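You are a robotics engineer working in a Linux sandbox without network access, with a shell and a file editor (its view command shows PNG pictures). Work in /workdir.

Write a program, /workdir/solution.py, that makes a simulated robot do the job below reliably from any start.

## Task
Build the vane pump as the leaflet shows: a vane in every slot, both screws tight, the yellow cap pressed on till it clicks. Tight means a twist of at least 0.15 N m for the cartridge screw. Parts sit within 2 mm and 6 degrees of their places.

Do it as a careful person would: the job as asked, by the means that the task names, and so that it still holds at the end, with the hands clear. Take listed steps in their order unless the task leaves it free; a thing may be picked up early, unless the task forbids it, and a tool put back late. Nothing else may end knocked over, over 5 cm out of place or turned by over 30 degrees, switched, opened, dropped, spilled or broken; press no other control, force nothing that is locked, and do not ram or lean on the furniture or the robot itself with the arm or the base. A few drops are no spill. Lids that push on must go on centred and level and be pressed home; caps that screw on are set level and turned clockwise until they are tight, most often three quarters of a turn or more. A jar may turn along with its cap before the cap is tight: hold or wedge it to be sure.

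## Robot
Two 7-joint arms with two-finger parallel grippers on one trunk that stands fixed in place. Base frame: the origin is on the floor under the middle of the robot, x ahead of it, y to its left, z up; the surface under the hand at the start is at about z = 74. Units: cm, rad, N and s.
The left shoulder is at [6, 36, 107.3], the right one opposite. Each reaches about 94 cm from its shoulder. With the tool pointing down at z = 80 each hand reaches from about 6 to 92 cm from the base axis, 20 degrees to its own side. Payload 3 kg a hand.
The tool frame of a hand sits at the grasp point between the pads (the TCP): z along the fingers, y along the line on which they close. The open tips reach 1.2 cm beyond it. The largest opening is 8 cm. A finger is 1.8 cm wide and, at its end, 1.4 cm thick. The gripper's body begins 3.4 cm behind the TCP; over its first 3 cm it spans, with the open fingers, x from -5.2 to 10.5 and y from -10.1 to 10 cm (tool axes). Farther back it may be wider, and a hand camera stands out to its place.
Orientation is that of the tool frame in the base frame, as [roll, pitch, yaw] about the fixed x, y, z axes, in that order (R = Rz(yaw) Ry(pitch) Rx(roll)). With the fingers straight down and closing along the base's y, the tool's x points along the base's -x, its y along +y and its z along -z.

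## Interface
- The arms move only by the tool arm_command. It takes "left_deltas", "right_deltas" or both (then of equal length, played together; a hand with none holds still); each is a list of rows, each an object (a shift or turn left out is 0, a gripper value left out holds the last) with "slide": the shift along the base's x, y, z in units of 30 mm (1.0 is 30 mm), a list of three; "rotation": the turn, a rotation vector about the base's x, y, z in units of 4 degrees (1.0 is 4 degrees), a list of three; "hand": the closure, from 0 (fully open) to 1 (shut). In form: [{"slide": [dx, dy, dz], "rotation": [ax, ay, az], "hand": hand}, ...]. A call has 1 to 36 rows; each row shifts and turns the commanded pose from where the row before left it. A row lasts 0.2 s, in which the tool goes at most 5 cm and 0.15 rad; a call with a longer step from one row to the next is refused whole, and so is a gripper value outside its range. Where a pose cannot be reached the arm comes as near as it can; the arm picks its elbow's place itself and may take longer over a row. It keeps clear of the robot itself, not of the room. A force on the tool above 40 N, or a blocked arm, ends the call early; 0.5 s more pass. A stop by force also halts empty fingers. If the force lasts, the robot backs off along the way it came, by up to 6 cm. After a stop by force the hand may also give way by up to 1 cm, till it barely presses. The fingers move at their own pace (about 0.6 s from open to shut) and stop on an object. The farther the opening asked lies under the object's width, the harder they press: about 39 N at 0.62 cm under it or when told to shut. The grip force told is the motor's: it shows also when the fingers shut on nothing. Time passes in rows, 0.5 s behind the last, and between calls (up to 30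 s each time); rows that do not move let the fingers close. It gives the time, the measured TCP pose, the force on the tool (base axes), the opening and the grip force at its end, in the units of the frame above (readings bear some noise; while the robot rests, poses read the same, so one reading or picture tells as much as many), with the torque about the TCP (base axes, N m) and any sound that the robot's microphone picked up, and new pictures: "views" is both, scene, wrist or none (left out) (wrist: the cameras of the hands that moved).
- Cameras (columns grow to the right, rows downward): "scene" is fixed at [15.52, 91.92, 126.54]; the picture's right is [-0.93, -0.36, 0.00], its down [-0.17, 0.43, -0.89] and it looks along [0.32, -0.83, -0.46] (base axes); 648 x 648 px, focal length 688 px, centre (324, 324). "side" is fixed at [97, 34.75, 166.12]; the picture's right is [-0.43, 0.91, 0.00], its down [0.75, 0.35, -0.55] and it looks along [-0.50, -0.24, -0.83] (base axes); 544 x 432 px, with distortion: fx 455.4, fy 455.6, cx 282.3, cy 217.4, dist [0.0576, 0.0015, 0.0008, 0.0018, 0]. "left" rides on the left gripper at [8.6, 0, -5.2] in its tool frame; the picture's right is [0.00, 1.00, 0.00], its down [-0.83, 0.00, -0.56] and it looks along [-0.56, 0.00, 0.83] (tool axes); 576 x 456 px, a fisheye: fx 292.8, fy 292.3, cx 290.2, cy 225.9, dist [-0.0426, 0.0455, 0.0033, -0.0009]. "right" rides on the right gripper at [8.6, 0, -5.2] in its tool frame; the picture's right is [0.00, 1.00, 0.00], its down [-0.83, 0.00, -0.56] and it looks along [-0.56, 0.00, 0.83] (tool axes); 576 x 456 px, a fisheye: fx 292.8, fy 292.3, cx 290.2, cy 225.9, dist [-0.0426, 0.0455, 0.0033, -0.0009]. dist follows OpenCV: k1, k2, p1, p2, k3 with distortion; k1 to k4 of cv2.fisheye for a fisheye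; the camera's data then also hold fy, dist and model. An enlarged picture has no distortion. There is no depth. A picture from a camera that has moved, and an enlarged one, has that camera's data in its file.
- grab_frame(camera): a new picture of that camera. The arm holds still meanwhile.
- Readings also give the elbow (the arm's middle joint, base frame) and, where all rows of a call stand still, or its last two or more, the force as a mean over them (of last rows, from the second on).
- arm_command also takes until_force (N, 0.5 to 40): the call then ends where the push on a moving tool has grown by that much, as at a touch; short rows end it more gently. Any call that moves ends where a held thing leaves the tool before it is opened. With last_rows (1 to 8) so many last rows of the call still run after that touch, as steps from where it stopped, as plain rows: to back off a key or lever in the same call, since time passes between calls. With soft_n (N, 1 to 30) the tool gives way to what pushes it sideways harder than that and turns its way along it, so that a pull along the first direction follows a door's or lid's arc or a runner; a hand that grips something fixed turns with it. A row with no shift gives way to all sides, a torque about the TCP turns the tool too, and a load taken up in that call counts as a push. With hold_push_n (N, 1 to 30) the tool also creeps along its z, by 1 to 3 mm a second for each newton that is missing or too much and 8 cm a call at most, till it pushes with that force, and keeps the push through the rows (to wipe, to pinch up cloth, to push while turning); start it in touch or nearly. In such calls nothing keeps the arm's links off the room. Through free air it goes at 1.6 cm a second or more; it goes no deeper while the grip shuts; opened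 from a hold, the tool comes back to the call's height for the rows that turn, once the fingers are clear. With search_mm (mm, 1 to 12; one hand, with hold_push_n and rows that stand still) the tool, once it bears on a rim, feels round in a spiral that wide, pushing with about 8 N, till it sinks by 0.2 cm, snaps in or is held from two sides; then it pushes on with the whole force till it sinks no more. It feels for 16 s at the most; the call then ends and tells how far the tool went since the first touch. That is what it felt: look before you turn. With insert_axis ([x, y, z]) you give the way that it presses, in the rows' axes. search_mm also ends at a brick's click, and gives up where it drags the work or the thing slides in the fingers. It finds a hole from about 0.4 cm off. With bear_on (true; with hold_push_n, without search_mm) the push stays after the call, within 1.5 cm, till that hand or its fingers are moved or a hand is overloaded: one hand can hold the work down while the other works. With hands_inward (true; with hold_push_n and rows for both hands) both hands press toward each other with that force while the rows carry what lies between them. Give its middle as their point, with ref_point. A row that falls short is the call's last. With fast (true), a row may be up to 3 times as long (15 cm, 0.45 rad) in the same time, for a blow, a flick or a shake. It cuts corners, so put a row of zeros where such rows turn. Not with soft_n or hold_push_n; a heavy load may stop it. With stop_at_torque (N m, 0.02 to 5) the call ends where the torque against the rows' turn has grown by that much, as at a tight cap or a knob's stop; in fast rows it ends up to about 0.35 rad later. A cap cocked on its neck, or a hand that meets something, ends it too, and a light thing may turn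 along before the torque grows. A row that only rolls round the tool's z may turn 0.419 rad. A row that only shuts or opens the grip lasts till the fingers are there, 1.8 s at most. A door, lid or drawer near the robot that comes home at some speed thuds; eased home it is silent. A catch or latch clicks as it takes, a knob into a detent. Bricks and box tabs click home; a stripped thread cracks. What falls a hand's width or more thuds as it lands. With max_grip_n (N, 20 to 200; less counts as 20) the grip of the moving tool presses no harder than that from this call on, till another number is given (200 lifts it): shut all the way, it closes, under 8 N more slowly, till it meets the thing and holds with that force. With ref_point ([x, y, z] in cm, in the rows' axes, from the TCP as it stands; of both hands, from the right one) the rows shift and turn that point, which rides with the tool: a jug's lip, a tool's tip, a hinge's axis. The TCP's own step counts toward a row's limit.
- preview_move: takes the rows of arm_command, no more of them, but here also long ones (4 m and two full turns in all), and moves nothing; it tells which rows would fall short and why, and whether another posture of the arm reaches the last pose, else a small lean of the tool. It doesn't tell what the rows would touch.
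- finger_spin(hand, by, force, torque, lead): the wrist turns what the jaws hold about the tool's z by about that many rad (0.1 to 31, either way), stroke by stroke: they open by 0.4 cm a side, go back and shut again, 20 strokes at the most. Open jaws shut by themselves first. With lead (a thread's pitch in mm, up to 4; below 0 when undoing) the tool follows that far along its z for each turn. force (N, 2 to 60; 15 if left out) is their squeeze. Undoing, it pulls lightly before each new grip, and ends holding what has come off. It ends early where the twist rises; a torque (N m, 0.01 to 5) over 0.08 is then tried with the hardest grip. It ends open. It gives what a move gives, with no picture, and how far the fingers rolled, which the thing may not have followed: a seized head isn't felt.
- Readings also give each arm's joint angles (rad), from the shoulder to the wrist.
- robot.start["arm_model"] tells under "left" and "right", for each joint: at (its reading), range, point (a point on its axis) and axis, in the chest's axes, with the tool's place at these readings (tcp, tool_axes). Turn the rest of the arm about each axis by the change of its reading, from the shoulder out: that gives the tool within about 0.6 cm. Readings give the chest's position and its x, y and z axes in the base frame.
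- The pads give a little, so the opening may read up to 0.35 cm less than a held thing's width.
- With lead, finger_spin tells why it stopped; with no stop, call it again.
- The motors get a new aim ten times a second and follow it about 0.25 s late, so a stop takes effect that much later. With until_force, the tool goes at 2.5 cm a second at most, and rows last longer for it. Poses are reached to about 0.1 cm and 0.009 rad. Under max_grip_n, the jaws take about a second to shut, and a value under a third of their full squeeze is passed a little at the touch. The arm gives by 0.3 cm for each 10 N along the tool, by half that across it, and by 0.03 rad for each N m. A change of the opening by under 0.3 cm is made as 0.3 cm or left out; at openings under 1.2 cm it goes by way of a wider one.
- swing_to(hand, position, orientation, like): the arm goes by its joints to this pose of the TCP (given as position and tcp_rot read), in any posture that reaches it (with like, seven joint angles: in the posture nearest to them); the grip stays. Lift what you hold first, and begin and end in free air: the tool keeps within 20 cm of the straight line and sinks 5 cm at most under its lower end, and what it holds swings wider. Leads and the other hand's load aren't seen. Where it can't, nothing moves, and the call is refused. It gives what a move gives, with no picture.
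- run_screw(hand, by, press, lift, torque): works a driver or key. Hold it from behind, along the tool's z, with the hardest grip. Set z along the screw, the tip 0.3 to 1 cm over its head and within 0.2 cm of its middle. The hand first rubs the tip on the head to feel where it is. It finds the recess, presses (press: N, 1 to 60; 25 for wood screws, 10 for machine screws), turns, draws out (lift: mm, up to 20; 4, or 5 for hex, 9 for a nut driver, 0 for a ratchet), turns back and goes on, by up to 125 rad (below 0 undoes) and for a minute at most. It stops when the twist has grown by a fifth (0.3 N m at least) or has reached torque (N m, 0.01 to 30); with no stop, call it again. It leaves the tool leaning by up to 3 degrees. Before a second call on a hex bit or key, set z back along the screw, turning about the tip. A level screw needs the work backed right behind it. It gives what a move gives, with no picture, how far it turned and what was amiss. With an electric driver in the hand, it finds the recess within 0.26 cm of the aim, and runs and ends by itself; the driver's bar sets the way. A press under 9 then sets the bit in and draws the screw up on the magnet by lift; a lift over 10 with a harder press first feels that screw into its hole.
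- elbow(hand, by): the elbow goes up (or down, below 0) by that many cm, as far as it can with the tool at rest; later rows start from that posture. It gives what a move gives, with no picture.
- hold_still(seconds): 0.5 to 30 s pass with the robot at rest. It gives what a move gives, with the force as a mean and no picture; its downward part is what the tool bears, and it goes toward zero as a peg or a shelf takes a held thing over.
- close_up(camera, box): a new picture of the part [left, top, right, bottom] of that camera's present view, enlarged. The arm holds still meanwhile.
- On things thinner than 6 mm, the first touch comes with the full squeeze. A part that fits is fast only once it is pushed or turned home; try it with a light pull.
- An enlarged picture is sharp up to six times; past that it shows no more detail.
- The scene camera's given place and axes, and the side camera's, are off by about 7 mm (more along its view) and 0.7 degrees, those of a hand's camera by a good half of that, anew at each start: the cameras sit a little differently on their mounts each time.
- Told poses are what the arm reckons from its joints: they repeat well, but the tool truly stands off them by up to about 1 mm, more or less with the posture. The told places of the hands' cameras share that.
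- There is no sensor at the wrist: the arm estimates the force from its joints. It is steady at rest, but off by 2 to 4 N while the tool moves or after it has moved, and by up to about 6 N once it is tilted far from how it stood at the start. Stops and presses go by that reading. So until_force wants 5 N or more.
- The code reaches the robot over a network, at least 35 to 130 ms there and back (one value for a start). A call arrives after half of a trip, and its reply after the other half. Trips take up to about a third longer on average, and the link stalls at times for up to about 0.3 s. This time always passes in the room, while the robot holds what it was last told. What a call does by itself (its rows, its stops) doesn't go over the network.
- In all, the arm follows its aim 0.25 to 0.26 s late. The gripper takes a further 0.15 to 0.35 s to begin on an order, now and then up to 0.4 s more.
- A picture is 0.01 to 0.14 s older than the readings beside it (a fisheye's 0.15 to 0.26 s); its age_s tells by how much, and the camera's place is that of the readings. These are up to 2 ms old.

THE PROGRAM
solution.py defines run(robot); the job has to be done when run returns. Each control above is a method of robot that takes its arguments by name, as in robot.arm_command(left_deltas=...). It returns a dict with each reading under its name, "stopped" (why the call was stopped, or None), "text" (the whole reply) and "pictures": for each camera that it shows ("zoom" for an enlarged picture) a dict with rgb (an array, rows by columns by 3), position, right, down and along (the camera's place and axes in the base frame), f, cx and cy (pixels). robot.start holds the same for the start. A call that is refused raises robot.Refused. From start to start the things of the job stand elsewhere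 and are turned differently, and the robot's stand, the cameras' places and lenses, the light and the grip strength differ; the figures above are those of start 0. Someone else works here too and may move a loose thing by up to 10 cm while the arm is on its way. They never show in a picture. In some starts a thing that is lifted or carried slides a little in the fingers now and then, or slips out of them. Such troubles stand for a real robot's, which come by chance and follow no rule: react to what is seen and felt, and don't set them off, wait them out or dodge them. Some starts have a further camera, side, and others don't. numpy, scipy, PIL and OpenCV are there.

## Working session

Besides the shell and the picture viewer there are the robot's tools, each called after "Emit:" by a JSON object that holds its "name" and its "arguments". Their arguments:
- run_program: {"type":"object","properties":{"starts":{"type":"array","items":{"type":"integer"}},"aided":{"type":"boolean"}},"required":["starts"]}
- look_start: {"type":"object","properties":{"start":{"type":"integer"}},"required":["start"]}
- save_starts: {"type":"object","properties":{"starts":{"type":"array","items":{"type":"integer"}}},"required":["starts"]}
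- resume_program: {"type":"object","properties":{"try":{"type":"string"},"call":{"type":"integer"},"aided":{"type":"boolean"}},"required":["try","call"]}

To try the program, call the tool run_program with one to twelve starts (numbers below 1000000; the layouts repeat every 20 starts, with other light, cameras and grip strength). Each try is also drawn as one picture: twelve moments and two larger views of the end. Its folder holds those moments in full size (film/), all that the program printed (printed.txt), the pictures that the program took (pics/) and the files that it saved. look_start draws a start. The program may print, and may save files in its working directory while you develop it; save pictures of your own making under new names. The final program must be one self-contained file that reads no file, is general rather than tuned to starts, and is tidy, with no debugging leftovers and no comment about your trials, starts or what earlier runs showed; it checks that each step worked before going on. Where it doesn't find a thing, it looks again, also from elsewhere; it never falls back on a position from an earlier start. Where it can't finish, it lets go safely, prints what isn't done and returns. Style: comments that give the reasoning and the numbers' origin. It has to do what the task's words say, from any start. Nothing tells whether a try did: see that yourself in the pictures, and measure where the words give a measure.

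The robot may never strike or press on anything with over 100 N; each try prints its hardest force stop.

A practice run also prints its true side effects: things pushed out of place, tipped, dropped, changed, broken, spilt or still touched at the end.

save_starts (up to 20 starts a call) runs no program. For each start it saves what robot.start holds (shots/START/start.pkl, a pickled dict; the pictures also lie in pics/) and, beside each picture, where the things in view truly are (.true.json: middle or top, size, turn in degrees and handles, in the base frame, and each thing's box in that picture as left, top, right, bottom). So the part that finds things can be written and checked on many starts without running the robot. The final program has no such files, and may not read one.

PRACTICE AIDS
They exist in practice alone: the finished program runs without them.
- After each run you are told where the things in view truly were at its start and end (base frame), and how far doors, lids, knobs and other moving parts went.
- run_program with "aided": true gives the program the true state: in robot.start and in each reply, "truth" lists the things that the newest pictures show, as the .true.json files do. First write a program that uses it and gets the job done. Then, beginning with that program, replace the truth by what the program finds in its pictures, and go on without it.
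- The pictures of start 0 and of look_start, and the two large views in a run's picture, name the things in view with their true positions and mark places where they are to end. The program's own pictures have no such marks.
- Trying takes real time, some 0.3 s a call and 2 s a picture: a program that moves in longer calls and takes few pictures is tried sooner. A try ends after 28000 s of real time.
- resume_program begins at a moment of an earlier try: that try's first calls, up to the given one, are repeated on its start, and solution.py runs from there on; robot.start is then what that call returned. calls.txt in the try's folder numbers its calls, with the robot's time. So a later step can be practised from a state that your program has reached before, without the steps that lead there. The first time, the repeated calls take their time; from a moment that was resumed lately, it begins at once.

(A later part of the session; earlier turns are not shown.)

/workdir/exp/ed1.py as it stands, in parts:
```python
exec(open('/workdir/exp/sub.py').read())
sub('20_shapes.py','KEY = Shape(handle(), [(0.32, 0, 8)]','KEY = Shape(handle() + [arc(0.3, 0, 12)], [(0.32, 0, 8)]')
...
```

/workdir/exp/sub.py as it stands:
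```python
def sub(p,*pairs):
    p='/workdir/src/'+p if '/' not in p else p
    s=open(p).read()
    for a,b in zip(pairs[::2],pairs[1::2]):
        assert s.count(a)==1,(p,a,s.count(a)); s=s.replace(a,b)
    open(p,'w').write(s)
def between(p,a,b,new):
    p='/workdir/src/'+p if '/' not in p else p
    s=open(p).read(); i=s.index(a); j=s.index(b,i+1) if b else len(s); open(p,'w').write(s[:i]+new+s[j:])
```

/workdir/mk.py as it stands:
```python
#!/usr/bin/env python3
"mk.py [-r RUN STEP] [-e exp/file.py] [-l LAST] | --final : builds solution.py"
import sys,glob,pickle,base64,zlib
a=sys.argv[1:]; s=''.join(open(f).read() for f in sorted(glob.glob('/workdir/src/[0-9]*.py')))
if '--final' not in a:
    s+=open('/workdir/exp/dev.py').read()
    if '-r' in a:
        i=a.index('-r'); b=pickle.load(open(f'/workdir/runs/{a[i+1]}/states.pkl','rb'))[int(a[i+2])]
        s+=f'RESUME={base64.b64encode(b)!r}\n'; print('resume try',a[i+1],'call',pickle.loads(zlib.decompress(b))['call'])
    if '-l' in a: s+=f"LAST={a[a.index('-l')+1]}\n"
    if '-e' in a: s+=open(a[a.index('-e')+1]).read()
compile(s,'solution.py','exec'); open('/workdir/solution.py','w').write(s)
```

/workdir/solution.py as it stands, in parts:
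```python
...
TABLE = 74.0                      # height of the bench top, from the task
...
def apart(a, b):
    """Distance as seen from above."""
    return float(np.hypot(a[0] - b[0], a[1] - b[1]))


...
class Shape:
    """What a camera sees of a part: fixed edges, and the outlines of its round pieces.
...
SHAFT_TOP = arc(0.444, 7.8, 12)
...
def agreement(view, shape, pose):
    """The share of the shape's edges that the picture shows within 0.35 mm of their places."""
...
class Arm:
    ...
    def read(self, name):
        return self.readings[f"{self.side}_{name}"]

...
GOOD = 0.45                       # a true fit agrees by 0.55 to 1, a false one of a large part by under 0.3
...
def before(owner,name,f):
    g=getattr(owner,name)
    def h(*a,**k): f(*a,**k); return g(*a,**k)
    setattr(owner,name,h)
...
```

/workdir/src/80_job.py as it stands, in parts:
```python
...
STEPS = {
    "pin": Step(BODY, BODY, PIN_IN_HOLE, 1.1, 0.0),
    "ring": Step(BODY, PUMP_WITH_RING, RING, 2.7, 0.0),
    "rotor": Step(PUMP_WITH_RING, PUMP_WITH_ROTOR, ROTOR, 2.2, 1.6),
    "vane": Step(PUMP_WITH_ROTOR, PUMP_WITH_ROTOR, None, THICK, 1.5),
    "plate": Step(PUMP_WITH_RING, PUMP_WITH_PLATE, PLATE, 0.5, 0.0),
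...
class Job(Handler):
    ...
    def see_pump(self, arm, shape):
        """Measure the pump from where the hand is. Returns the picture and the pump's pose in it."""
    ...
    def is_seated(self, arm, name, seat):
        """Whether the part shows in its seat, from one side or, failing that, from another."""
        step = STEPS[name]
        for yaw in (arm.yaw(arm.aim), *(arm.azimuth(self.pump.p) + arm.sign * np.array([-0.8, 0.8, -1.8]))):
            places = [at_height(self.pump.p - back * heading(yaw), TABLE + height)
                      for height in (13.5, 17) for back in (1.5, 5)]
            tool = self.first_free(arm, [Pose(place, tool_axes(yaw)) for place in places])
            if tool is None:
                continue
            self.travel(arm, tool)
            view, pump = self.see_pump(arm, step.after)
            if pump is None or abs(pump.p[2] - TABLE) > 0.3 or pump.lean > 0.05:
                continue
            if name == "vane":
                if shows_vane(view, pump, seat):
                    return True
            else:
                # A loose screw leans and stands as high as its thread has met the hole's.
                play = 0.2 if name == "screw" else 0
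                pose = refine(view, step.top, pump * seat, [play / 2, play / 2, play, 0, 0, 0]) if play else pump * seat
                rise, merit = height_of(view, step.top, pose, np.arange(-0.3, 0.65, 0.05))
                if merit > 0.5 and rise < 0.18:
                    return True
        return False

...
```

```bash
cd /workdir && python3 - <<'EOF'
exec(open('exp/sub.py').read())
sub('src/80_job.py','''            view, pump = self.see_pump(arm, step.after)
            if pump is None or abs(pump.p[2] - TABLE) > 0.3 or pump.lean > 0.05:
                continue
            if name == "vane":
''','''            view, pump = self.see_pump(arm, step.after)
            if pump is None or abs(pump.p[2] - TABLE) > 0.3 or pump.lean > 0.05:
                continue
            if name == "ring" and apart(pump.p, before.p) > 0.5 and agreement(view, Shape([SHAFT_TOP]), pump) < GOOD:
                self.pump = before                # the fit has followed a ring that lies beside its pins
            elif name == "vane":
''','''        step = STEPS[name]
        for yaw in (arm.yaw''','''        step, before = STEPS[name], self.pump
        for yaw in (arm.yaw''')
EOF
sed -n 60,95p src/80_job.py; ./mk.py --final; awk 'length>120' solution.py; wc solution.py; python3 -m pyflakes solution.py 2>&1 | head; cat src/40_survey.py | head -170
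```

```text
        self.pump = standing(at_height(pose.out(top), TABLE), pose.yaw)
        return view, pose

    def aim_at_pump(self, arm, shape):
        if self.see_pump(arm, shape)[1] is None:
            self.find_body(shape)
            raise Trouble("the pump wasn't where it had been")

    def is_seated(self, arm, name, seat):
        """Whether the part shows in its seat, from one side or, failing that, from another."""
        step, before = STEPS[name], self.pump
        for yaw in (arm.yaw(arm.aim), *(arm.azimuth(self.pump.p) + arm.sign * np.array([-0.8, 0.8, -1.8]))):
            places = [at_height(self.pump.p - back * heading(yaw), TABLE + height)
                      for height in (13.5, 17) for back in (1.5, 5)]
            tool = self.first_free(arm, [Pose(place, tool_axes(yaw)) for place in places])
            if tool is None:
                continue
            self.travel(arm, tool)
            view, pump = self.see_pump(arm, step.after)
            if pump is None or abs(pump.p[2] - TABLE) > 0.3 or pump.lean > 0.05:
                continue
            if name == "ring" and apart(pump.p, before.p) > 0.5 and agreement(view, Shape([SHAFT_TOP]), pump) < GOOD:
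                self.pump = before                # the fit has followed a ring that lies beside its pins
            elif name == "vane":
                if shows_vane(view, pump, seat):
                    return True
            else:
                # A loose screw leans and stands as high as its thread has met the hole's.
                play = 0.2 if name == "screw" else 0
                pose = refine(view, step.top, pump * seat, [play / 2, play / 2, play, 0, 0, 0]) if play else pump * seat
                rise, merit = height_of(view, step.top, pose, np.arange(-0.3, 0.65, 0.05))
                if merit > 0.5 and rise < 0.18:
                    return True
        return False

    # -------- putting parts in
  2130  14460 111186 solution.py
python3.13: No module named pyflakes


# ---------------------------------------------------------------- finding things on the bench

CELL = 0.25                       # cm per cell of the maps; a screw is three cells wide

# kind: colour, height at which it shows, core (half length, half width), distances from the core
# (where the colour begins, where it ends, where it is surely over) and the share that it fills.
SPOTS = {
    "body": ("red", 1.5, (0, 0), (0, 7.5, 9.0), 0.2),
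    "rack": ("blue", 1.5, (9.0, 0), (0, 0.8, 2.2), 0.8),
    "key": ("orange", 10.0, (2.6, 0), (0, 0.6, 1.5), 1),
    "plate": ("warm", 0.8, (0, 0), (1.5, 4.0, 5.0), 0.85),
    "ring": ("grey", 1.7, (0, 0), (3.2, 4.2, 5.3), 0.95),
    "rotor": ("grey", 1.5, (0, 0), (1.0, 2.4, 3.5), 0.95),
    "cap": ("warm", 1.0, (0, 0), (0, 1.9, 2.8), 1),
    "bush": ("warm", 1.7, (0, 0), (0.5, 1.2, 1.9), 0.85),
    "screw": ("dark", 0.5, (1.9, 0), (0, 0.3, 1.0), 1),
}


def disc(radius):
    return cv2.getStructuringElement(cv2.MORPH_ELLIPSE, (2 * int(radius / CELL) + 1,) * 2)


def in_sight(view, points):
    """The fingers show beyond 45 degrees from the tool's axis, and the fisheye's corners are black."""
    ray = view.tool.into(points) - CAMERA.p
    ahead = view.camera().into(points)
    return (view.shows(points) & (ray[..., 0] > -ray[..., 2])
            & (ahead[..., 2] > 0.55 * np.linalg.norm(ahead, axis=-1)))


def core_distance(half, core, angle):
    a = np.arange(-half, half + 1) * CELL
    x, y = np.meshgrid(a, a, indexing="ij")
    u, v = x * np.cos(angle) + y * np.sin(angle), y * np.cos(angle) - x * np.sin(angle)
    return np.hypot(np.maximum(abs(u) - core[0], 0), np.maximum(abs(v) - core[1], 0))


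def mean_over(image, mask):
    return cv2.filter2D(image, -1, (mask / mask.sum()).astype(np.float32), borderType=cv2.BORDER_CONSTANT)


Spot = namedtuple("Spot", "kind score length pose")


def spots(view, kinds):
    """Whatever in a wide picture has the colour and the outline of a kind."""
    maps, eye, found = view.colours, view.camera().p, []
    height = eye[2] - TABLE
    ground = flat_grid(at_height(eye, TABLE), min(34, 1.2 * height), CELL)
    # Floor and leaflet (with its drawings of the same parts) are wider than any part: 14 cm tells.
    other = (view.sample(maps["bench"], ground) < 0.5) | ~in_sight(view, ground)
    wide = cv2.morphologyEx(other.astype(np.uint8), cv2.MORPH_OPEN, disc(7))
    for kind in kinds:
        colour, z, core, (start, end, over), fill = SPOTS[kind]
        grid = ground + z * UP
        below = (ground[..., :2] - eye[:2]) * height / (height - z) / CELL + len(ground) // 2
        clear = 1 - cv2.remap(wide, *below[..., ::-1].astype(np.float32).transpose(2, 0, 1),
                              cv2.INTER_NEAREST, borderValue=1)
        image = (view.sample(maps[colour], grid) * clear).astype(np.float32)
        rival = image
        if colour in ("grey", "warm", "dark"):      # shadows and rims of other things look alike
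            rival = np.maximum(image, (1 - view.sample(maps["bench"] + maps["blue"], grid)) * (0.3 + 0.7 * clear))
        half = int((core[0] + over + 1) / CELL)
        angles = np.arange(0, PI, 0.7 / core[0]) if core[0] else [0.0]
        scores = []
        for angle in angles:
            d = core_distance(half, core, angle)
            beside = mean_over(rival, (d > over) & (d < over + 0.8))
            if start > 2:
                beside += mean_over(image, d < start - 1.5)
            scores.append(mean_over(image, (d >= start) & (d <= end)) / fill - beside)
        score = np.max(scores, axis=0)
        for i, j in np.argwhere((score == cv2.dilate(score, disc(2))) & (score > 0.45)):
            if min(i, j) < half or max(i, j) >= len(score) - half:
                continue
            # The colour's middle and long axis are finer than the steps of the search.
            d = core_distance(half, core, angles[int(np.argmax([s[i, j] for s in scores]))])
            window = (slice(i - half, i + half + 1), slice(j - half, j + half + 1))
            if not in_sight(view, grid[window][d < over]).all():
                continue
            points, weights = grid[window][d < over][:, :2], image[window][d < over]
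            middle = np.average(points, axis=0, weights=weights)
            sizes, axes = np.linalg.eigh(np.cov(points.T, aweights=weights))
            slant = apart(middle, eye) / height
            found.append(Spot(kind, min(score[i, j], 1) - 0.3 * slant ** 2, np.sqrt(12 * sizes[1]),
                              standing(at_height(middle, TABLE), np.arctan2(axes[1, 1], axes[0, 1]))))
    return found


MAP = flat_grid((60, 0, TABLE), 95, CELL)[200:-200]            # x from 15 to 105, y to 95 each way


def bench_map(views):
    """Where any view shows the bare bench, and where the views show something else."""
    bench, seen = np.zeros((2, *MAP.shape[:2]), bool)
    for view in views:
        sight = in_sight(view, MAP)
        bench |= sight & (view.sample(view.colours["bench"], MAP) > 0.5)
        seen |= sight
    return bench, seen & ~bench


# From the bench's near edge on. The work lies in its front 45 cm; boxes and bins begin at 60.
WORK_DEEP, BACK = 52, 58
BENCH_WIDE = 150


def work_area(bench):
    """The x of the bench's near edge, and a map of the bench top on which the work lies."""
    x, y = MAP[..., 0], MAP[..., 1]
    middle = y[0, np.argmax(np.convolve(bench.sum(axis=0), np.ones(int(BENCH_WIDE / CELL)), "same"))]
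    between = abs(y - middle) < BENCH_WIDE / 2 - 1
    edge = x[np.argmax(bench[:, between[0]].mean(axis=1) > 0.4), 0]
    top = cv2.morphologyEx((bench & (x >= edge)).astype(np.uint8), cv2.MORPH_CLOSE, disc(8))
    return edge, (top > 0) & between & (x < edge + WORK_DEEP)


def on_map(mask, points):
    cells = np.rint((np.asarray(points)[..., :2] - MAP[0, 0, :2]) / CELL).astype(int)
    return mask[tuple(np.moveaxis(np.clip(cells, 0, np.array(mask.shape) - 1), -1, 0))]


LEAFLET_WIDE, LEAFLET_DEEP, LEAFLET_TALL = 42.6, 14.6, 26.7


def find_leaflet(bench, other):
    """The middle of the leaflet's lower edge, x pointing away from the robot; None if none stands near."""
    wide = cv2.morphologyEx((~bench).astype(np.uint8), cv2.MORPH_OPEN, disc(7))
    image = (other * cv2.dilate(wide, disc(3)) - 1.0 * bench)[::2, ::2].astype(np.float32)
    a = np.arange(-54, 55) * 2 * CELL
    x, y = np.meshgrid(a, a, indexing="ij")
    best = (1.2, None)
    for angle in np.radians(np.arange(-44, 45, 2)):
        u, v = x * np.cos(angle) + y * np.sin(angle), abs(y * np.cos(angle) - x * np.sin(angle))
        board = (u > 0) & (u < 2) & (v < LEAFLET_WIDE / 2)
        before = (abs(u) < 2) & (v < LEAFLET_WIDE / 2 + 3) & ~board
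        score = mean_over(image, board) - mean_over(image, before)
        if score.max() > best[0]:
            i, j = np.unravel_index(score.argmax(), score.shape)
            best = (score.max(), standing(MAP[2 * i, 2 * j], angle))
    return best[1]


def footprint(spot):
    """Points along a spot's core, and how far from them no other thing can have its middle."""
    _, _, core, (_, end, _), _ = SPOTS[spot.kind]
    return spot.pose.out(np.linspace(-core[0], core[0], 9)[:, None] * [1, 0, 0]), end + 0.6


def sort_out(found, wanted):
    """The best spots of each kind, as many as wanted. Large kinds choose first, for their rims
    and shadows look like small ones."""
    chosen, taken = [], []
    for kind in SPOTS:
        mine = []
        for spot in sorted((s for s in found if s.kind == kind), key=lambda s: -s.score):
            free = all(min(apart(spot.pose.p, p) for p in points) > reach for points, reach in taken)
            if len(mine) < wanted.get(kind, 0) and (free or kind == "key"):
                mine.append(spot)
                taken += [footprint(spot)] if kind != "key" else []
        chosen += mine
    return chosen
```

```bash
cd /workdir && cat src/10_geom.py src/50_arm.py
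```

```text
# ---------------------------------------------------------------- geometry

def turn(vector):
    return Rotation.from_rotvec(vector).as_matrix()


def turn_between(a, b):
    """The rotation vector (base axes) that takes orientation a to b."""
    return Rotation.from_matrix(b @ a.T).as_rotvec()


def about_z(angle):
    return turn([0, 0, angle])


def tool_axes(yaw, tilt=0.0):
    """Fingers down, the camera on the side opposite to `yaw`; tilt > 0 lifts the camera."""
    return about_z(yaw) @ turn([0, tilt, 0]) @ np.diag([-1.0, 1.0, -1.0])


def wrap(angle, period=2 * PI):
    return (angle + period / 2) % period - period / 2


def heading(angle):
    return np.array([np.cos(angle), np.sin(angle), 0.0])


def at_height(point, z):
    return np.array([point[0], point[1], z], float)


def apart(a, b):
    """Distance as seen from above."""
    return float(np.hypot(a[0] - b[0], a[1] - b[1]))


def polar(radius, degrees, z=0.0):
    return radius * heading(np.radians(degrees)) + z * UP


class Pose:
    """A place `p` and axes `R`; `a * b` is b given in a's frame."""

    def __init__(self, p=(0, 0, 0), R=np.eye(3)):
        self.p, self.R = np.array(p, float), R

    def __mul__(self, other):
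        return Pose(self.out(other.p), self.R @ other.R)

    def inverse(self):
        return Pose(-self.p @ self.R, self.R.T)

    def out(self, points):
        return np.asarray(points) @ self.R.T + self.p

    def into(self, points):
        return (np.asarray(points) - self.p) @ self.R

    def raised(self, height):
        return Pose(self.p + height * UP, self.R)

    @property
    def yaw(self):
        return float(np.arctan2(self.R[1, 0], self.R[0, 0]))

    @property
    def lean(self):
        return float(np.arccos(np.clip(self.R[2, 2], -1, 1)))


def standing(point, yaw=0.0):
    return Pose(point, about_z(yaw))


def block(x, y, z, counts):
    return np.stack(np.meshgrid(*(np.linspace(*ends, n) for ends, n in zip((x, y, z), counts))), -1).reshape(-1, 3)


# ---------------------------------------------------------------- an arm

class Trouble(Exception):
    """A step didn't go as it should; it can be tried again after a fresh look."""


def hand_points(opening):
    """Points on the fingers and on the rest of the hand, in tool axes. The sizes are the task's,
    split up as a side view of the hand shows them."""
    profile = [(0, TIP), (0.7, TIP), (1.4, TIP), (1.4, 0.3), (1.35, -0.6), (1.8, -1.2), (2.2, -1.8), (2.5, -2.3)]
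    fingers = [(x, side * (opening / 2 + out), z) for out, z in profile
               for x in (-0.9, -0.45, 0, 0.45, 0.9) for side in (-1, 1)]
    return np.array(fingers), HAND


HAND = np.vstack([block((-2.4, 2.4), (-10.2, 10.2), (-11, -3.4), (4, 15, 3)),        # palm
                  block((-5.2, -3), (-1.8, 1.8), (-8.5, -4.3), (2, 3, 3)),           # box on its back
                  block((7.4, 9.8), (-1.8, 1.8), (-5.1, -5.1), (2, 3, 1)),           # camera's face
                  block((8, 11.2), (-1.8, 1.8), (-9, -7.5), (3, 3, 2)),              # its back
                  block((3.5, 5.5), (-1, 1), (-7, -7), (2, 2, 1)),                   # its bracket
                  block((-4.5, 4.5), (-9.5, 9.5), (-16, -12), (3, 7, 2)),            # flange and buttons
                  block((-6, 6), (-6, 6), (-30, -18), (4, 4, 4))])                   # wrist


class Arm:
    def __init__(self, robot, readings, side):
        self.robot, self.readings, self.side = robot, readings, side
        self.sign = 1 if side == "left" else -1
        self.shoulder = np.array([6, 36 * self.sign, 107.3])
        self.mount = np.zeros(6)
        self.lens, self.rested, self.heard = None, False, ""
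        self.missed = []              # poses that it fell short of
        self.aim = self.pose()        # rows count from the pose last commanded, not from the one reached

    def read(self, name):
        return self.readings[f"{self.side}_{name}"]

    def pose(self):
        return Pose(self.read("position"), Rotation.from_euler("xyz", self.read("tcp_rot")).as_matrix())

    def azimuth(self, point):
        return float(np.arctan2(*(point - self.shoulder)[1::-1]))

    def yaw(self, pose):
        """The tool's yaw counted as the last joint must go: its 328 degrees lie 45 off centre."""
        middle = self.azimuth(pose.p - 20 * pose.R[:, 2]) - self.sign * PI / 4
        return middle + wrap(np.arctan2(-pose.R[0, 1], pose.R[1, 1]) - middle)

    def stretch(self, pose):
        """From the shoulder to the wrist, which lies 20.7 cm behind the TCP and 8.8 cm aside
        (from the arm's model). The arm is straight at 71.9 cm."""
        behind = pose.p - 20.7 * pose.R[:, 2] - self.shoulder
        along = behind @ pose.R[:, 2]
        return float(np.hypot(along, np.sqrt(behind @ behind - along ** 2) - 8.8))

    def wrist_bend(self, pose):
        """Joint 6 with the elbow up: the angle from forearm to fingers. It ends at -0.58 rad. By the
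        arm's model the links are 32.7 and 39.3 cm long, and the forearm's axis is 0.21 rad off its line."""
        behind = pose.p - 20.7 * pose.R[:, 2] - self.shoulder
        out = np.hypot(*behind[:2])
        tilt = np.arctan2(pose.R[:2, 2] @ behind[:2] / out, -pose.R[2, 2])
        x, z = out - 8.8 * np.cos(tilt), behind[2] - 8.8 * np.sin(tilt)
        corner = np.arccos(min((x * x + z * z + 39.3 ** 2 - 32.7 ** 2) / (2 * 39.3 * np.hypot(x, z)), 1))
        return PI / 2 - (corner + 0.21 - np.arctan2(z, x)) - tilt

    def reaches(self, pose):
        off_centre = self.yaw(pose) - self.azimuth(pose.p - 20 * pose.R[:, 2]) + self.sign * PI / 4
        slant = PI - pose.lean
        return 18 < self.stretch(pose) < 70.3 and abs(off_centre) < 2.65 - 0.3 * slant and self.wrist_bend(pose) > -0.52

    def track(self, start, goal, step):
        """Poses from start to goal, at most `step` cm and 0.14 rad apart. The way curves round the
        shoulder: a straight one may pass so near to it that the elbow can't fold enough."""
        ends = np.array([(apart(pose.p, self.shoulder), self.azimuth(pose.p), pose.p[2]) for pose in (start, goal)])
        length = np.linalg.norm((ends[1] - ends[0]) * [1, ends[:, 0].max(), 1])
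        yaws = self.yaw(start), self.yaw(goal)
        leans = [about_z(-yaw) @ pose.R for yaw, pose in zip(yaws, (start, goal))]
        tilting = turn_between(*leans)
        angle = np.hypot(yaws[1] - yaws[0], np.linalg.norm(tilting))
        count, poses = int(np.ceil(max(length / step, angle / 0.14, 1))), []
        for t in np.arange(1, count + 1) / count:
            radius, azimuth, z = ends[0] + t * (ends[1] - ends[0])
            poses.append(Pose(at_height(self.shoulder + radius * heading(azimuth), z),
                              about_z(yaws[0] + t * (yaws[1] - yaws[0])) @ turn(t * tilting) @ leans[0]))
        return poses

    def call(self, control, **arguments):
        try:
            reply = getattr(self.robot, control)(**arguments)
        except self.robot.Refused as refusal:
            self.aim = self.pose()
            raise Trouble(f"{control} was refused: {refusal}")
        self.readings.update(reply)
        self.heard += str(reply.get("heard", ""))
        self.rested = control != "arm_command"
        return reply

    def play(self, rows, **options):
        for first in range(0, len(rows), 36):
            reply = self.call("arm_command", **{f"{self.side}_deltas": rows[first:first + 36]}, **options)
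            if reply["stopped"]:
                break
        return reply

    def move(self, *goals, step=4.5, opening=None, **options):
        """Go through the goals. Returns whether the last was reached with no stop."""
        rows = []
        for goal in goals:
            for pose in self.track(self.aim, goal, step):
                rows.append({"slide": ((pose.p - self.aim.p) / 3).tolist(),
                             "rotation": (np.degrees(turn_between(self.aim.R, pose.R)) / 4).tolist()})
                self.aim = pose
        if opening is not None:
            rows[0]["hand"] = 1 - opening / 8
        stopped = self.play(rows, **options)["stopped"]
        now = self.pose()
        miss, skew = np.linalg.norm(now.p - self.aim.p), np.linalg.norm(turn_between(now.R, self.aim.R))
        if stopped or miss > 0.25 or skew > 0.02:
            self.aim = now
        return not stopped and miss < 0.6 and skew < 0.05

    def settle(self, goal, within=0.035, point=(0, 0, 0)):
        """The joints stick by up to a millimetre at the tool; small extra steps take most of it out.
        What counts is where `point` (tool axes) gets."""
        for _ in range(4):
            now = self.pose()
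            miss, skew = goal.out(point) - now.out(point), turn_between(now.R, goal.R)
            if np.hypot(*miss[:2]) < within and np.linalg.norm(skew) < 0.008:
                break
            self.aim = Pose(goal.p - 0.8 * (goal.p - now.p), turn(-0.8 * skew) @ goal.R)
            self.move(goal)

    def set_jaws(self, opening):
        self.play([{"hand": 1 - opening / 8}])
        return self.read("opening")

    def rest(self):
        """A picture is up to 0.26 s old, so one taken right after a move shows the end of the move."""
        if not self.rested:
            self.call("hold_still", seconds=0.5)

    def view(self, picture):
        return View(picture, self.pose(), self.mount, self.read("opening"))

    def look_round(self):
        self.rest()
        self.lens = self.call("grab_frame", camera=self.side)["pictures"][self.side]
        return self.view(self.lens)

    def look(self, point, radius):
        """An enlarged picture of what lies within `radius` of a point."""
        self.rest()
        ray = (self.pose() * Pose(CAMERA.p + self.mount[:3], CAMERA.R)).into(point)
        height, width = self.lens["rgb"].shape[:2]
        # Under a sixth of the picture's width, enlarging shows no more.
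        half = int(np.clip(self.lens["f"] * np.arctan(radius / np.linalg.norm(ray)), width / 12, height / 2 - 1))
        u, v = np.clip(pixels(self.lens, ray), half, [width - half, height - half]).astype(int).tolist()
        reply = self.call("close_up", camera=self.side, box=[u - half, v - half, u + half, v + half])
        return self.view(reply["pictures"]["zoom"])
```

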